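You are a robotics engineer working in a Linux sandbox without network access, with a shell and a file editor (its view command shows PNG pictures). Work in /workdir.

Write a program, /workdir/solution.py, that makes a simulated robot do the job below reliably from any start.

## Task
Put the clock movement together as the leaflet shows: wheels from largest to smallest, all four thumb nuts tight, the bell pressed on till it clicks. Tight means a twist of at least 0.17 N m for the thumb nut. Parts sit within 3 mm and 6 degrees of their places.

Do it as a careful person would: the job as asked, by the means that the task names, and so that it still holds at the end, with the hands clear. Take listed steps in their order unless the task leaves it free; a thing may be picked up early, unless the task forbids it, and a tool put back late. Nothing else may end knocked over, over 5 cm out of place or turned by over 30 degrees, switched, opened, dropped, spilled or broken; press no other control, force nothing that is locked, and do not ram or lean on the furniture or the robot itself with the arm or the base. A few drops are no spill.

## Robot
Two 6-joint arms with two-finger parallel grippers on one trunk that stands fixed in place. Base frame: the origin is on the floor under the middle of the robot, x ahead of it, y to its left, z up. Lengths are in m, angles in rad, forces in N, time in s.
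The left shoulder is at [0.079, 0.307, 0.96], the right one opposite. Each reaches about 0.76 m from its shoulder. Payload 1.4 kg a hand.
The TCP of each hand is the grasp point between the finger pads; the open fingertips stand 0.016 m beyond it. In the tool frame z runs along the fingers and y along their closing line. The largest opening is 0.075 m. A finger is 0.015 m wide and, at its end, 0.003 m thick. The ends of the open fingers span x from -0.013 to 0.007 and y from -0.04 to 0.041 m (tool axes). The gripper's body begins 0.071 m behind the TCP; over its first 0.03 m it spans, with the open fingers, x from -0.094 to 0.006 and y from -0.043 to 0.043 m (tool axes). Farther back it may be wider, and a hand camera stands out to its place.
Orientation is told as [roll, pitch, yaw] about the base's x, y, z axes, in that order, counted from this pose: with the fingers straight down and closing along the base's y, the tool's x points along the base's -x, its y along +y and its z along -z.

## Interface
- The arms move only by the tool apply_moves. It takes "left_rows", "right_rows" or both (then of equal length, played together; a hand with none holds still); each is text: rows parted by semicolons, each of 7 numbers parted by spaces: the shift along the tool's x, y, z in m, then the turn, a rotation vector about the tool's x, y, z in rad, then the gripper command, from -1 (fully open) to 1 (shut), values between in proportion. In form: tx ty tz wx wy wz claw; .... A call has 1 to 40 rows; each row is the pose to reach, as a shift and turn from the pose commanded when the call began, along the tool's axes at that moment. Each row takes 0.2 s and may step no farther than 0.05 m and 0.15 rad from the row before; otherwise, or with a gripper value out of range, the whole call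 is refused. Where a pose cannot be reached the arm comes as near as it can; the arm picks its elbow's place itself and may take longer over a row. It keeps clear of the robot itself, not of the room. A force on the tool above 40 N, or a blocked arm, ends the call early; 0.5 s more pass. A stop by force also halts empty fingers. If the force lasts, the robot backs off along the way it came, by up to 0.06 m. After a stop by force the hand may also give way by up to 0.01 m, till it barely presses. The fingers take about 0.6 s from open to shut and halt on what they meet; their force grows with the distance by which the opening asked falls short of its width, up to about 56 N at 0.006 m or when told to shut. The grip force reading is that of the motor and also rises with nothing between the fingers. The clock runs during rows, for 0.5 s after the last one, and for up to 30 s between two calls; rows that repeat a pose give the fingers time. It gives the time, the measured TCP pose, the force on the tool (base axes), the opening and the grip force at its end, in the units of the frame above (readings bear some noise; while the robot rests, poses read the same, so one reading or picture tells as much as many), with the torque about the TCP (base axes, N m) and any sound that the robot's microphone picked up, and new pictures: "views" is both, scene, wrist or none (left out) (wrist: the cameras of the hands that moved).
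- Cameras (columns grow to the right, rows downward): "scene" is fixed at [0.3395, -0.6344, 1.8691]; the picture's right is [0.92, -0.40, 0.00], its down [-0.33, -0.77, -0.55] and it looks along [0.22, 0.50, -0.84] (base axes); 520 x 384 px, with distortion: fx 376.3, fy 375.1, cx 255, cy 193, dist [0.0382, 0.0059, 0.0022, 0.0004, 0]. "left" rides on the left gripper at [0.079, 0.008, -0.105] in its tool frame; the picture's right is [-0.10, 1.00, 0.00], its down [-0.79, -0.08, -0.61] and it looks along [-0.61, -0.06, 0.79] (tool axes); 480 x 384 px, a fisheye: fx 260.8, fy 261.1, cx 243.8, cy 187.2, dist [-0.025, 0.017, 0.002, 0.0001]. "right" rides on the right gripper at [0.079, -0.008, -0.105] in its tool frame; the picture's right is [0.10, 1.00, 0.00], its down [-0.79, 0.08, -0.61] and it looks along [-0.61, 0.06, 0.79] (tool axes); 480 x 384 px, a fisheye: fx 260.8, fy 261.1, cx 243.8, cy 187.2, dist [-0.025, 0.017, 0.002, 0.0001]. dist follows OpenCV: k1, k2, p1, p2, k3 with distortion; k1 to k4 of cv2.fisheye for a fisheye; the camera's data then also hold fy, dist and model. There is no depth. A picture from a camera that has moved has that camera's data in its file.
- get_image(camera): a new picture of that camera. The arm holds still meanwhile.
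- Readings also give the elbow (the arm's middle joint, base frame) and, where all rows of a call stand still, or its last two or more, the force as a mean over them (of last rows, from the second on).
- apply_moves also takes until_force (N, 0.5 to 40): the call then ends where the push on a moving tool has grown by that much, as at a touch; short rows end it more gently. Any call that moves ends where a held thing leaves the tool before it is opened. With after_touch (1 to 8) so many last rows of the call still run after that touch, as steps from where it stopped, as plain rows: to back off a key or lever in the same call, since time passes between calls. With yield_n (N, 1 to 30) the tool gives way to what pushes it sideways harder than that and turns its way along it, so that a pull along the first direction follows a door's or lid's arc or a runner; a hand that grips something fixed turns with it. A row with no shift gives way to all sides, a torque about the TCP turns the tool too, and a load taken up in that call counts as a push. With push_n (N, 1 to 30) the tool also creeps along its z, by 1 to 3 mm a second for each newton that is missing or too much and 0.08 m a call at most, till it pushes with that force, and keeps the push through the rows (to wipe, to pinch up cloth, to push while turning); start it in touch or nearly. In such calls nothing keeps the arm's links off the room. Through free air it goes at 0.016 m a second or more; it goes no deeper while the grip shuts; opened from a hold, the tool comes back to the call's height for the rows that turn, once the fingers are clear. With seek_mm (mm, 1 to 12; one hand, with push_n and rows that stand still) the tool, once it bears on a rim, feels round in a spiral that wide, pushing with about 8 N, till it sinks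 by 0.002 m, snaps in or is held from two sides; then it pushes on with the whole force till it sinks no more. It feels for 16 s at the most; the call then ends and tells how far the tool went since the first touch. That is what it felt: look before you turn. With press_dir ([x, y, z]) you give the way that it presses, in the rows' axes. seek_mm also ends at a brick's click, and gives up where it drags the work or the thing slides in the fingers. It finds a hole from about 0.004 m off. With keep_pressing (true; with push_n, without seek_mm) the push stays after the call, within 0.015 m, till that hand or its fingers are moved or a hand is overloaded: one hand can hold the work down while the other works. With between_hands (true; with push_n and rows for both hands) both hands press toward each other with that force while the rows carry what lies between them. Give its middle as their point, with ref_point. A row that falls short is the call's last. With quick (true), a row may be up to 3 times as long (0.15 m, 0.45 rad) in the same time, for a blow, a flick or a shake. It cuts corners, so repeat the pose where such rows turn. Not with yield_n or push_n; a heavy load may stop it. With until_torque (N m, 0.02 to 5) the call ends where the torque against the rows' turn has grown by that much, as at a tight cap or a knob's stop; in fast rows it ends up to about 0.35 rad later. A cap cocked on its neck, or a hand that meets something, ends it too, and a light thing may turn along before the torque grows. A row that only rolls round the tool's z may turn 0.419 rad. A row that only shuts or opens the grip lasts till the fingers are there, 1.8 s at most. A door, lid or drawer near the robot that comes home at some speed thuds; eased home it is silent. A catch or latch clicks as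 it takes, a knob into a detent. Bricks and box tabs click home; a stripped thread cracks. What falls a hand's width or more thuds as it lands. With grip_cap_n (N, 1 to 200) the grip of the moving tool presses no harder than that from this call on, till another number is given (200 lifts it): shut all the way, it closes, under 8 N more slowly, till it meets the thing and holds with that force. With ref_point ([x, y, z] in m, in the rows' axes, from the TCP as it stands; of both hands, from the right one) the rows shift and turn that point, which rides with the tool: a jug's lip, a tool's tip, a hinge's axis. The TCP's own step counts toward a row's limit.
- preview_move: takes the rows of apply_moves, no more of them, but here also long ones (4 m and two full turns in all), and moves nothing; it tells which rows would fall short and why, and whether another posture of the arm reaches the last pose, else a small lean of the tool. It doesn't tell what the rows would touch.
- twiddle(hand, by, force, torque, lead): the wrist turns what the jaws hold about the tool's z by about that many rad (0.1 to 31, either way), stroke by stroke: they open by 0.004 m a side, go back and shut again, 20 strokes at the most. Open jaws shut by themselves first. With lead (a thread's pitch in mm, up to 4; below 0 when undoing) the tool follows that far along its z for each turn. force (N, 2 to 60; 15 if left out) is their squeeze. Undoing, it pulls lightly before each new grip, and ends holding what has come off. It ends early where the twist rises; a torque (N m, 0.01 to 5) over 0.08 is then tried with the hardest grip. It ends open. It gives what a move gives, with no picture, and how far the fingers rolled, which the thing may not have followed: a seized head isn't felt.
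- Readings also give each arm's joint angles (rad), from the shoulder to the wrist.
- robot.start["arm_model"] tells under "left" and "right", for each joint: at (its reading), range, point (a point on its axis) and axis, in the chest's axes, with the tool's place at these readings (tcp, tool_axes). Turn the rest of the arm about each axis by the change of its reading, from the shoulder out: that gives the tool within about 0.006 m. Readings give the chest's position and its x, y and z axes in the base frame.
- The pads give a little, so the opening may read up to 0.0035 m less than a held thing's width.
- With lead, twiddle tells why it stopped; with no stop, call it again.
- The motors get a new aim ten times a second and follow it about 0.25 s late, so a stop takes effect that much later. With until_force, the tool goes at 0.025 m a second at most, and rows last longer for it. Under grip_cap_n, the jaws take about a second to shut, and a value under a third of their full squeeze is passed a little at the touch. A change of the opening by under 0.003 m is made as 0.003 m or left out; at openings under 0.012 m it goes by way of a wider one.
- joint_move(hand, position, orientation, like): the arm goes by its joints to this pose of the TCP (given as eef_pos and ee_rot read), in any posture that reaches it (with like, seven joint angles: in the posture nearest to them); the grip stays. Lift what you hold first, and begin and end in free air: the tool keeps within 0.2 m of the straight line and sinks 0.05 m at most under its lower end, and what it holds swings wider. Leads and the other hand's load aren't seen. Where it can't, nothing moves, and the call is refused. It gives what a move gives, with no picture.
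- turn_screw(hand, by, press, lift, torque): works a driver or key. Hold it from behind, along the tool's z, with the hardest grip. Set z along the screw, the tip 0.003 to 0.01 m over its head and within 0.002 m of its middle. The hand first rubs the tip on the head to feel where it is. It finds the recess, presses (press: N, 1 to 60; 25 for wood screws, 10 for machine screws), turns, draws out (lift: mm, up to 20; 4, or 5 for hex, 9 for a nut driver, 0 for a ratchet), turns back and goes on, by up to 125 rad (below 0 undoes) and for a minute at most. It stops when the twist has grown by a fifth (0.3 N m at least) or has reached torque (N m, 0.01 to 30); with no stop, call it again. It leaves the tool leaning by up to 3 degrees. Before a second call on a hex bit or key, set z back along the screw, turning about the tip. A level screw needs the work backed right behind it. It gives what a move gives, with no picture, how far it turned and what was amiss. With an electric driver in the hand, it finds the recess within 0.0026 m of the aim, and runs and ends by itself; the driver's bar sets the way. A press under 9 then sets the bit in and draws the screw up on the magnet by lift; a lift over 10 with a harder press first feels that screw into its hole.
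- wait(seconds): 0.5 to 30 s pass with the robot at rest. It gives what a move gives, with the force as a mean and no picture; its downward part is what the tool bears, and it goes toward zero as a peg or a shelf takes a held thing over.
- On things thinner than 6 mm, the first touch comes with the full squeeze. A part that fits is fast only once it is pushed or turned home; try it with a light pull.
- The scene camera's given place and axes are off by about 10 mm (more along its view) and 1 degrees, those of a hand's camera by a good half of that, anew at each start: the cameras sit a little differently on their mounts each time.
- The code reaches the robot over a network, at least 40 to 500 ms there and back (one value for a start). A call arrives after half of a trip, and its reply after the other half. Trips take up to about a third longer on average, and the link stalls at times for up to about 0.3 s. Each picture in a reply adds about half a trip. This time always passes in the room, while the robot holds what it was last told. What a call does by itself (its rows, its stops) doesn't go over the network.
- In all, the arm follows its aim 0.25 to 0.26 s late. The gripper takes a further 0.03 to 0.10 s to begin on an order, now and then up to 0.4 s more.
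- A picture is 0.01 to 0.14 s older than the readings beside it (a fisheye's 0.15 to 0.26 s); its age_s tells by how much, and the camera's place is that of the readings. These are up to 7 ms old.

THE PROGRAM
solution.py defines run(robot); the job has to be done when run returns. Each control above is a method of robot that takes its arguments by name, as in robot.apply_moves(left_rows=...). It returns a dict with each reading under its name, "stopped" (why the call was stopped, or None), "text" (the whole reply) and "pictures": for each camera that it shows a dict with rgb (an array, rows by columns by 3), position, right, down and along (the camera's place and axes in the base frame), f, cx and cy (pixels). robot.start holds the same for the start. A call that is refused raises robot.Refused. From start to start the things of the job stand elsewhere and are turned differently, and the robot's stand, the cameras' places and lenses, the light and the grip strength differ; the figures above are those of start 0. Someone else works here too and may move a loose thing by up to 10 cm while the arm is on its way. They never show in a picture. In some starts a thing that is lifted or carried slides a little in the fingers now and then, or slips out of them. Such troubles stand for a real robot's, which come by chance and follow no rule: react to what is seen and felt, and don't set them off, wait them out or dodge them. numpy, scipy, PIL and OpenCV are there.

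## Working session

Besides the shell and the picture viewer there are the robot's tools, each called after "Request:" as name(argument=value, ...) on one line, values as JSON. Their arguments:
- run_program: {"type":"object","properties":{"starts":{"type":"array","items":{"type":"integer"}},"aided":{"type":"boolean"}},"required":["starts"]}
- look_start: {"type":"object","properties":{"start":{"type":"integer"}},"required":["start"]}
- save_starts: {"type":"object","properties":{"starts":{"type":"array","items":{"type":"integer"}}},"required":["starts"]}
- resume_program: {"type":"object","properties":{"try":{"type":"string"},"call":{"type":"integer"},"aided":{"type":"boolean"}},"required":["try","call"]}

Start 0 reads:
time: 0.0
left_eef_pos: [0.2973, 0.41, 1.023]
left_ee_rot: [0.012, 0.002, 0.002]
left_contact_force: [0.0, 0.0, 0.4]
left_ft_torque: [-0.01, -0.03, -0.01]
left_opening: 0.0749
left_grasp_force: 0.0
left_joint angles: [-0.367, 0.124, 0.0, 1.524, 1.491, 1.583, -0.365]
left_elbow: [0.1089, 0.3189, 1.2222]
right_eef_pos: [0.298, -0.2587, 1.0199]
right_ee_rot: [0.012, -0.005, 0.002]
right_contact_force: [-0.5, -1.0, 0.1]
right_ft_torque: [-0.02, -0.01, 0.0]
right_opening: 0.0749
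right_grasp_force: 0.1
right_joint angles: [0.14, 0.052, 0.0, 1.613, 1.47, 1.56, 0.138]
right_elbow: [0.093, -0.2951, 1.2239]
chest position: [-0.0, 0.0001, 0.9599]
chest axes: [[1.0, -0.0002, 0.0], [0.0002, 1.0, 0.0], [0.0, 0.0, 1.0]]
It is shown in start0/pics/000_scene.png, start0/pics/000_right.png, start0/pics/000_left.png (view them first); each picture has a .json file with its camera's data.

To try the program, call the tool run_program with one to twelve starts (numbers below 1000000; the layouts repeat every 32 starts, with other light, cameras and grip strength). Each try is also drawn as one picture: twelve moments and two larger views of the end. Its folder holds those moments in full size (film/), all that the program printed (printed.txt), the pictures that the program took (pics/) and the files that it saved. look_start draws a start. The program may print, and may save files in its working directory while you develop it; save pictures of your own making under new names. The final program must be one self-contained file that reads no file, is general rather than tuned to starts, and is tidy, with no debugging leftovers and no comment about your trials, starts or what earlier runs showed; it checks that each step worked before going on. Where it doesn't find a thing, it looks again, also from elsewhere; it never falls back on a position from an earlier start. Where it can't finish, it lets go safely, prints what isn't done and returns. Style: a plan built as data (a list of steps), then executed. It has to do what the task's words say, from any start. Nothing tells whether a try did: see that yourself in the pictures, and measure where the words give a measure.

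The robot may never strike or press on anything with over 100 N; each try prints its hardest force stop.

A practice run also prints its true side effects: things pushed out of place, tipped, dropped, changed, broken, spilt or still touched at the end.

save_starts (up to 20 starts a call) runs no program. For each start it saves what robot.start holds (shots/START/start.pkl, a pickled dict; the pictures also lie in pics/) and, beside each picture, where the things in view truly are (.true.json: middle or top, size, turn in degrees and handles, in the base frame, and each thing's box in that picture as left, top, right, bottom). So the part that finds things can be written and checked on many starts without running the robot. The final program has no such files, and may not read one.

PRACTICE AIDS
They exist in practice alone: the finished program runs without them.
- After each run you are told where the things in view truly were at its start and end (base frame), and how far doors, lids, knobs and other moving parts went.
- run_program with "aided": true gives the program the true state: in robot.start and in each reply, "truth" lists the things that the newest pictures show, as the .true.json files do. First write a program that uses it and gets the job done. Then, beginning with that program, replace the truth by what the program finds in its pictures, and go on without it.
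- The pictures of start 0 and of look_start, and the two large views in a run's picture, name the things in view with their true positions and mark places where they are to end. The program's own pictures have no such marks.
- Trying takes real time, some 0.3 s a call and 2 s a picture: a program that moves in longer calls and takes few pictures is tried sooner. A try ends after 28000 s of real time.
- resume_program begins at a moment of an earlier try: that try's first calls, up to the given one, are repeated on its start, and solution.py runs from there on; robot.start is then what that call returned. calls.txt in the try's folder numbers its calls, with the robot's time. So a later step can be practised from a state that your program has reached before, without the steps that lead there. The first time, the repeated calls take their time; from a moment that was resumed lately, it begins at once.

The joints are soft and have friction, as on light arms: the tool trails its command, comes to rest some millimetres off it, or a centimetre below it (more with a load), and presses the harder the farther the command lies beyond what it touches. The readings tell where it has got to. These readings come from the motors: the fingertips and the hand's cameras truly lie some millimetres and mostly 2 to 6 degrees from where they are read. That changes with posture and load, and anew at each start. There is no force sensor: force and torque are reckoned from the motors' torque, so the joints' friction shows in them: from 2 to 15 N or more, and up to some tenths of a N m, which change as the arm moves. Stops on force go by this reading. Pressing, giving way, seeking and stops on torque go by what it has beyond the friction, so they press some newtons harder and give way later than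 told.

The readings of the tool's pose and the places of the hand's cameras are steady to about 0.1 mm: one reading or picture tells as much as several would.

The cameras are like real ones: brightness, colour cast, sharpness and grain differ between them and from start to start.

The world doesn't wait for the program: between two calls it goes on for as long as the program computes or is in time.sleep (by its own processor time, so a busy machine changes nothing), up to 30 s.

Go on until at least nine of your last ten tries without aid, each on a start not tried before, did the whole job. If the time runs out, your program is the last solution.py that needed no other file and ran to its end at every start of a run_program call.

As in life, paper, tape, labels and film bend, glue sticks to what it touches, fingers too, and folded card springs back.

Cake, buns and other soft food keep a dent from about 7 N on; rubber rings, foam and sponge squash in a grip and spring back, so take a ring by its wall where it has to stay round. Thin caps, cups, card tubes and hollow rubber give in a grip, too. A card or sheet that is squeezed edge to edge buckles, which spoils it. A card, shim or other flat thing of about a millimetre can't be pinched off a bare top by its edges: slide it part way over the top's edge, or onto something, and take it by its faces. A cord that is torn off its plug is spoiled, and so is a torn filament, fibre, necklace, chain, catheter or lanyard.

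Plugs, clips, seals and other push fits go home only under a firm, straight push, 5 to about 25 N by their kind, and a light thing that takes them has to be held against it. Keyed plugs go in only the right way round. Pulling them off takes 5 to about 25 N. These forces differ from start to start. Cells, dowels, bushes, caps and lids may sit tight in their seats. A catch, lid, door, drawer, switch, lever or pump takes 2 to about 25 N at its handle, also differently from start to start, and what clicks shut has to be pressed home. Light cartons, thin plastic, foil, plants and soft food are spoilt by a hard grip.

```bash
cd /workdir; ls -laR . | head -50; cat start0/pics/*.json; nproc; free -g; python3 -c "import sys, numpy, scipy, cv2, PIL; print(sys.version, numpy.__version__, scipy.__version__, cv2.__version__, PIL.__version__)"; pip list 2>/dev/null
```

```text
.:
total 16
drwxr-xr-x  4 agent agent 4096 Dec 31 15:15 .
drwxr-xr-x 22 root  root  4096 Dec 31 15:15 ..
drwxr-xr-x  2 agent agent 4096 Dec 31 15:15 pics
drwxr-xr-x  3 agent agent 4096 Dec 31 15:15 start0

./pics:
total 8
drwxr-xr-x 2 agent agent 4096 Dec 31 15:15 .
drwxr-xr-x 4 agent agent 4096 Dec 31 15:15 ..

./start0:
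total 12
drwxr-xr-x 3 agent agent 4096 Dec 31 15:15 .
drwxr-xr-x 4 agent agent 4096 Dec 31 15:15 ..
drwxr-xr-x 2 agent agent 4096 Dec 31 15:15 pics

./start0/pics:
total 1024
drwxr-xr-x 2 agent agent   4096 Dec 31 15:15 .
drwxr-xr-x 3 agent agent   4096 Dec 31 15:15 ..
-rw-r--r-- 1 agent agent    270 Jan  1  1970 000_left.json
-rw-r--r-- 1 agent agent 345437 Jan  1  1970 000_left.png
-rw-r--r-- 1 agent agent    271 Jan  1  1970 000_right.json
-rw-r--r-- 1 agent agent 316140 Jan  1  1970 000_right.png
-rw-r--r-- 1 agent agent    275 Jan  1  1970 000_scene.json
-rw-r--r-- 1 agent agent 360360 Jan  1  1970 000_scene.png
{"position": [0.2168, 0.4167, 1.1284], "right": [0.0947, 0.9954, 0.0132], "down": [0.7887, -0.0831, 0.609], "along": [0.6073, -0.0473, -0.793], "f": 260.8, "cx": 243.8, "cy": 187.2, "fy": 261.1, "dist": [-0.025, 0.017, 0.002, 0.0001], "model": "fisheye", "age_s": 0.213}{"position": [0.219, -0.2678, 1.1257], "right": [-0.1007, 0.9949, 0.0123], "down": [0.7842, 0.0717, 0.6163], "along": [0.6123, 0.0717, -0.7874], "f": 260.8, "cx": 243.8, "cy": 187.2, "fy": 261.1, "dist": [-0.025, 0.017, 0.002, 0.0001], "model": "fisheye", "age_s": 0.229}{"position": [0.3395, -0.6344, 1.8691], "right": [0.9172, -0.3985, 0.0], "down": [-0.3337, -0.768, -0.5466], "along": [0.2178, 0.5013, -0.8374], "f": 376.3, "cx": 255.0, "cy": 193.0, "fy": 375.1, "dist": [0.0382, 0.0059, 0.0022, 0.0004, 0], "model": "radial", "age_s": 0.057}2
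               total        used        free      shared  buff/cache   available
Mem:               3           0           3           0           0           3
Swap:              0           0           0
3.13.15 (main, Aug  5 2026, 12:25:43) [GCC 15.3.0] 2.3.5 1.16.1 4.12.0 12.3.0
```

View /workdir/start0/pics/000_scene.png

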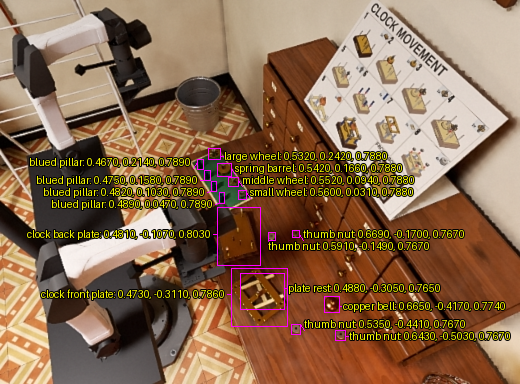

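View /workdir/start0/pics/000_right.png

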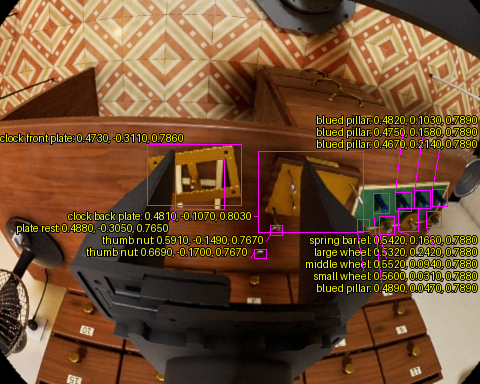

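View /workdir/start0/pics/000_left.png

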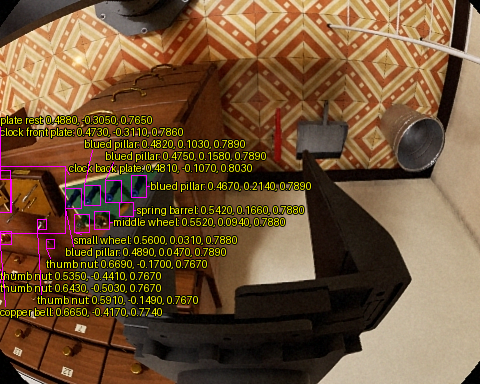

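Request:
save_starts(starts=[0,1,2,3,4,5,6,7,8,9,10,11,12,13,14,15])

```text
shots/0: start.pkl, pics/000_scene.true.json, pics/000_right.true.json, pics/000_left.true.json
shots/1: start.pkl, pics/000_scene.true.json, pics/000_right.true.json, pics/000_left.true.json
shots/2: start.pkl, pics/000_scene.true.json, pics/000_right.true.json, pics/000_left.true.json
shots/3: start.pkl, pics/000_scene.true.json, pics/000_right.true.json, pics/000_left.true.json
shots/4: start.pkl, pics/000_scene.true.json, pics/000_right.true.json, pics/000_left.true.json
shots/5: start.pkl, pics/000_scene.true.json, pics/000_right.true.json, pics/000_left.true.json
shots/6: start.pkl, pics/000_scene.true.json, pics/000_right.true.json, pics/000_left.true.json
shots/7: start.pkl, pics/000_scene.true.json, pics/000_right.true.json, pics/000_left.true.json
shots/8: start.pkl, pics/000_scene.true.json, pics/000_right.true.json, pics/000_left.true.json
shots/9: start.pkl, pics/000_scene.true.json, pics/000_right.true.json, pics/000_left.true.json
shots/10: start.pkl, pics/000_scene.true.json, pics/000_right.true.json, pics/000_left.true.json
shots/11: start.pkl, pics/000_scene.true.json, pics/000_right.true.json, pics/000_left.true.json
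shots/12: start.pkl, pics/000_scene.true.json, pics/000_right.true.json, pics/000_left.true.json
shots/13: start.pkl, pics/000_scene.true.json, pics/000_right.true.json, pics/000_left.true.json
shots/14: start.pkl, pics/000_scene.true.json, pics/000_right.true.json, pics/000_left.true.json
shots/15: start.pkl, pics/000_scene.true.json, pics/000_right.true.json, pics/000_left.true.json
```

Request:
save_starts(starts=[16,17,18,19,20,21,22,23,24,25,26,27,28,29,30,31])

```text
shots/16: start.pkl, pics/000_scene.true.json, pics/000_right.true.json, pics/000_left.true.json
shots/17: start.pkl, pics/000_scene.true.json, pics/000_right.true.json, pics/000_left.true.json
shots/18: start.pkl, pics/000_scene.true.json, pics/000_right.true.json, pics/000_left.true.json
shots/19: start.pkl, pics/000_scene.true.json, pics/000_right.true.json, pics/000_left.true.json
shots/20: start.pkl, pics/000_scene.true.json, pics/000_right.true.json, pics/000_left.true.json
shots/21: start.pkl, pics/000_scene.true.json, pics/000_right.true.json, pics/000_left.true.json
shots/22: start.pkl, pics/000_scene.true.json, pics/000_right.true.json, pics/000_left.true.json
shots/23: start.pkl, pics/000_scene.true.json, pics/000_right.true.json, pics/000_left.true.json
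shots/24: start.pkl, pics/000_scene.true.json, pics/000_right.true.json, pics/000_left.true.json
shots/25: start.pkl, pics/000_scene.true.json, pics/000_right.true.json, pics/000_left.true.json
shots/26: start.pkl, pics/000_scene.true.json, pics/000_right.true.json, pics/000_left.true.json
shots/27: start.pkl, pics/000_scene.true.json, pics/000_right.true.json, pics/000_left.true.json
shots/28: start.pkl, pics/000_scene.true.json, pics/000_right.true.json, pics/000_left.true.json
shots/29: start.pkl, pics/000_scene.true.json, pics/000_right.true.json, pics/000_left.true.json
shots/30: start.pkl, pics/000_scene.true.json, pics/000_right.true.json, pics/000_left.true.json
shots/31: start.pkl, pics/000_scene.true.json, pics/000_right.true.json, pics/000_left.true.json
```

```bash
cd /workdir; ls shots/0 shots/0/pics; cat shots/0/pics/000_scene.true.json; echo; python3 -c "
import pickle
s=pickle.load(open('shots/0/start.pkl','rb'))
for k,v in s.items():
    if k=='pictures':
        for c,p in v.items(): print(c,{a:(b if a!='rgb' else b.shape) for a,b in p.items()})
    else: print(k,':',v)
"
```

```text
shots/0:
pics
start.pkl

shots/0/pics:
000_left.json
000_left.png
000_left.true.json
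000_right.json
000_right.png
000_right.true.json
000_scene.json
000_scene.png
000_scene.true.json
{"time_s": 0.0, "things": [{"name": "clock back plate", "centre": [0.481, -0.107, 0.803], "size": [0.164, 0.12, 0.087], "yaw": -97.0, "tilt": 0, "foot_top_z": [0.76, 0.847], "box": [217, 207, 260, 265]}, {"name": "spring barrel", "centre": [0.542, 0.166, 0.788], "size": [0.052, 0.049, 0.04], "yaw": -82.0, "tilt": 0, "foot_top_z": [0.768, 0.808], "box": [217, 163, 231, 176]}, {"name": "large wheel", "centre": [0.532, 0.242, 0.788], "size": [0.045, 0.043, 0.04], "yaw": -82.0, "tilt": 0, "foot_top_z": [0.768, 0.808], "box": [208, 148, 220, 159]}, {"name": "middle wheel", "centre": [0.552, 0.094, 0.788], "size": [0.037, 0.035, 0.04], "yaw": -82.0, "tilt": 0, "foot_top_z": [0.768, 0.808], "box": [228, 177, 238, 186]}, {"name": "small wheel", "centre": [0.56, 0.031, 0.788], "size": [0.029, 0.028, 0.04], "yaw": -82.0, "tilt": 0, "foot_top_z": [0.768, 0.808], "box": [238, 190, 246, 199]}, {"name": "blued pillar", "centre": [0.467, 0.214, 0.789], "size": [0.016, 0.016, 0.042], "yaw": -82.0, "tilt": 0, "foot_top_z": [0.768, 0.81], "box": [197, 159, 203, 169]}, {"name": "blued pillar", "centre": [0.475, 0.158, 0.789], "size": [0.016, 0.016, 0.042], "yaw": -82.0, "tilt": 0, "foot_top_z": [0.768, 0.81], "box": [204, 170, 210, 180]}, {"name": "blued pillar", "centre": [0.482, 0.103, 0.789], "size": [0.016, 0.016, 0.042], "yaw": -82.0, "tilt": 0, "foot_top_z": [0.768, 0.81], "box": [211, 181, 216, 191]}, {"name": "blued pillar", "centre": [0.489, 0.047, 0.789], "size": [0.016, 0.016, 0.042], "yaw": -82.0, "tilt": 0, "foot_top_z": [0.768, 0.81], "box": [219, 192, 224, 203]}, {"name": "clock front plate", "centre": [0.473, -0.311, 0.786], "size": [0.144, 0.102, 0.033], "yaw": -77.0, "tilt":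 0, "foot_top_z": [0.77, 0.803], "box": [231, 268, 287, 326]}, {"name": "thumb nut", "centre": [0.669, -0.17, 0.767], "size": [0.025, 0.025, 0.014], "yaw": 143.0, "tilt": 0, "foot_top_z": [0.76, 0.774], "box": [292, 230, 299, 237]}, {"name": "thumb nut", "centre": [0.535, -0.441, 0.767], "size": [0.025, 0.025, 0.014], "yaw": 88.0, "tilt": 0, "foot_top_z": [0.76, 0.774], "box": [291, 324, 300, 334]}, {"name": "thumb nut", "centre": [0.643, -0.503, 0.767], "size": [0.025, 0.025, 0.014], "yaw": 34.0, "tilt": 0, "foot_top_z": [0.76, 0.774], "box": [335, 330, 345, 340]}, {"name": "thumb nut", "centre": [0.591, -0.149, 0.767], "size": [0.025, 0.025, 0.014], "yaw": 58.0, "tilt": 0, "foot_top_z": [0.76, 0.774], "box": [268, 232, 275, 240]}, {"name": "copper bell", "centre": [0.665, -0.417, 0.774], "size": [0.044, 0.042, 0.028], "yaw": -54.0, "tilt": 0, "foot_top_z": [0.76, 0.788], "box": [324, 296, 339, 312]}, {"name": "plate rest", "centre": [0.488, -0.305, 0.765], "size": [0.08, 0.112, 0.01], "yaw": -90.0, "tilt": 0, "foot_top_z": [0.76, 0.77], "box": [240, 273, 284, 309]}]}
stopped : None
text : time: 0.0
left_eef_pos: [0.2973, 0.41, 1.023]
left_ee_rot: [0.012, 0.002, 0.002]
left_contact_force: [0.0, 0.0, 0.4]
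left_ft_torque: [-0.01, -0.03, -0.01]
left_opening: 0.0749
left_grasp_force: 0.0
left_joint angles: [-0.367, 0.124, 0.0, 1.524, 1.491, 1.583, -0.365]
left_elbow: [0.1089, 0.3189, 1.2222]
right_eef_pos: [0.298, -0.2587, 1.0199]
right_ee_rot: [0.012, -0.005, 0.002]
right_contact_force: [-0.5, -1.0, 0.1]
right_ft_torque: [-0.02, -0.01, 0.0]
right_opening: 0.0749
right_grasp_force: 0.1
right_joint angles: [0.14, 0.052, 0.0, 1.613, 1.47, 1.56, 0.138]
right_elbow: [0.093, -0.2951, 1.2239]
chest position: [-0.0, 0.0001, 0.9599]
chest axes: [[1.0, -0.0002, 0.0], [0.0002, 1.0, 0.0], [0.0, 0.0, 1.0]]
time : 0.0
left_eef_pos : [0.2973, 0.41, 1.023]
left_ee_rot : [0.012, 0.002, 0.002]
left_contact_force : [0.0, 0.0, 0.4]
left_ft_torque : [-0.01, -0.03, -0.01]
left_opening : 0.0749
left_grasp_force : 0.0
left_joint angles : [-0.367, 0.124, 0.0, 1.524, 1.491, 1.583, -0.365]
left_elbow : [0.1089, 0.3189, 1.2222]
right_eef_pos : [0.298, -0.2587, 1.0199]
right_ee_rot : [0.012, -0.005, 0.002]
right_contact_force : [-0.5, -1.0, 0.1]
right_ft_torque : [-0.02, -0.01, 0.0]
right_opening : 0.0749
right_grasp_force : 0.1
right_joint angles : [0.14, 0.052, 0.0, 1.613, 1.47, 1.56, 0.138]
right_elbow : [0.093, -0.2951, 1.2239]
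chest position : [-0.0, 0.0001, 0.9599]
chest axes : [[1.0, -0.0002, 0.0], [0.0002, 1.0, 0.0], [0.0, 0.0, 1.0]]
scene {'position': array([ 0.3395, -0.6344,  1.8691]), 'right': array([ 0.9172, -0.3985,  0.    ]), 'down': array([-0.3337, -0.768 , -0.5466]), 'along': array([ 0.2178,  0.5013, -0.8374]), 'f': 376.3, 'cx': 255.0, 'cy': 193.0, 'fy': 375.1, 'dist': array([0.0382, 0.0059, 0.0022, 0.0004, 0.    ]), 'model': 'radial', 'age_s': 0.057, 'rgb': (384, 520, 3)}
right {'position': array([ 0.219 , -0.2678,  1.1257]), 'right': array([-0.1007,  0.9949,  0.0123]), 'down': array([0.7842, 0.0717, 0.6163]), 'along': array([ 0.6123,  0.0717, -0.7874]), 'f': 260.8, 'cx': 243.8, 'cy': 187.2, 'fy': 261.1, 'dist': array([-0.025 ,  0.017 ,  0.002 ,  0.0001]), 'model': 'fisheye', 'age_s': 0.229, 'rgb': (384, 480, 3)}
left {'position': array([0.2168, 0.4167, 1.1284]), 'right': array([0.0947, 0.9954, 0.0132]), 'down': array([ 0.7887, -0.0831,  0.609 ]), 'along': array([ 0.6073, -0.0473, -0.793 ]), 'f': 260.8, 'cx': 243.8, 'cy': 187.2, 'fy': 261.1, 'dist': array([-0.025 ,  0.017 ,  0.002 ,  0.0001]), 'model': 'fisheye', 'age_s': 0.213, 'rgb': (384, 480, 3)}
arm_model : {'left': {'at': [-0.36687, 0.12339, 0.0, 1.52402, 1.49138, 1.58249, -0.36512], 'range': [[-2.58309, 3.01942], [-1.53589, 2.05949], [0.0, 0.0], [0.03491, 3.05433], [-1.53589, 1.53589], [0.03491, 3.10669], [-2.05949, 2.05949]], 'point': [[0.06, 0.3, -0.0409], [0.0787, 0.3072, 0.0], [0.0787, 0.3072, 0.0], [0.109, 0.3188, 0.262], [0.3413, 0.4081, 0.3031], [0.3784, 0.4224, 0.2292], [0.3415, 0.4086, 0.1938]], 'axis': [[0.0, 0.0, -1.0], [-0.3587, 0.9334, 0.0], [0.0, 0.0, 0.0], [-0.3587, 0.9334, 0.0], [-0.3587, 0.9334, 0.0], [0.9334, 0.3587, 0.0029], [0.0015, -0.0119, 0.9999]], 'slides': [False, False, False, False, False, False, False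], 'tcp': [0.2973, 0.4101, 0.0629], 'tool_axes': [[-1.0, -0.0018, 0.0015], [-0.0018, 0.9999, 0.0119], [-0.0015, 0.0119, -0.9999]]}, 'right': {'at': [0.14015, 0.05253, 0.0, 1.61251, 1.46992, 1.56015, 0.13788], 'range': [[-2.58309, 3.01942], [-1.53589, 2.05949], [0.0, 0.0], [0.03491, 3.05433], [-1.53589, 1.53589], [0.03491, 3.10669], [-2.05949, 2.05949]], 'point': [[0.06, -0.3, -0.0409], [0.0798, -0.2972, 0.0], [0.0798, -0.2972, 0.0], [0.0935, -0.2952, 0.2636], [0.3406, -0.2604, 0.3003], [0.3802, -0.2548, 0.2266], [0.3413, -0.2599, 0.191]], 'axis': [[0.0, 0.0, 1.0], [-0.1397, 0.9902, 0.0], [0.0, 0.0, 0.0], [-0.1397, 0.9902, 0.0], [-0.1397, 0.9902, 0.0], [-0.9902, -0.1397, -0.0067], [0.0051, 0.0115, -0.9999]], 'slides': [False, False, False, False, False, False, False], 'tcp': [0.298, -0.2585, 0.0598], 'tool_axes': [[-1.0, -0.0022, -0.0052], [-0.0023, 0.9999, 0.0114], [0.0051, 0.0115, -0.9999]]}}
```

```bash
cd /workdir; mkdir -p tmp; python3 -c "
import cv2,numpy as np
im=cv2.imread('shots/0/pics/000_scene.png')
cv2.imwrite('tmp/a.png',cv2.resize(im[0:200,290:520],None,fx=5,fy=5,interpolation=cv2.INTER_CUBIC))
cv2.imwrite('tmp/b.png',cv2.resize(im[130:360,170:400],None,fx=4.5,fy=4.5,interpolation=cv2.INTER_CUBIC))
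ims=[cv2.imread(f'shots/{i}/pics/000_scene.png') for i in range(12)]
cv2.imwrite('tmp/c.png',np.vstack([np.hstack(ims[i*3:i*3+3]) for i in range(4)]))
"
```

```text
(no output)
```

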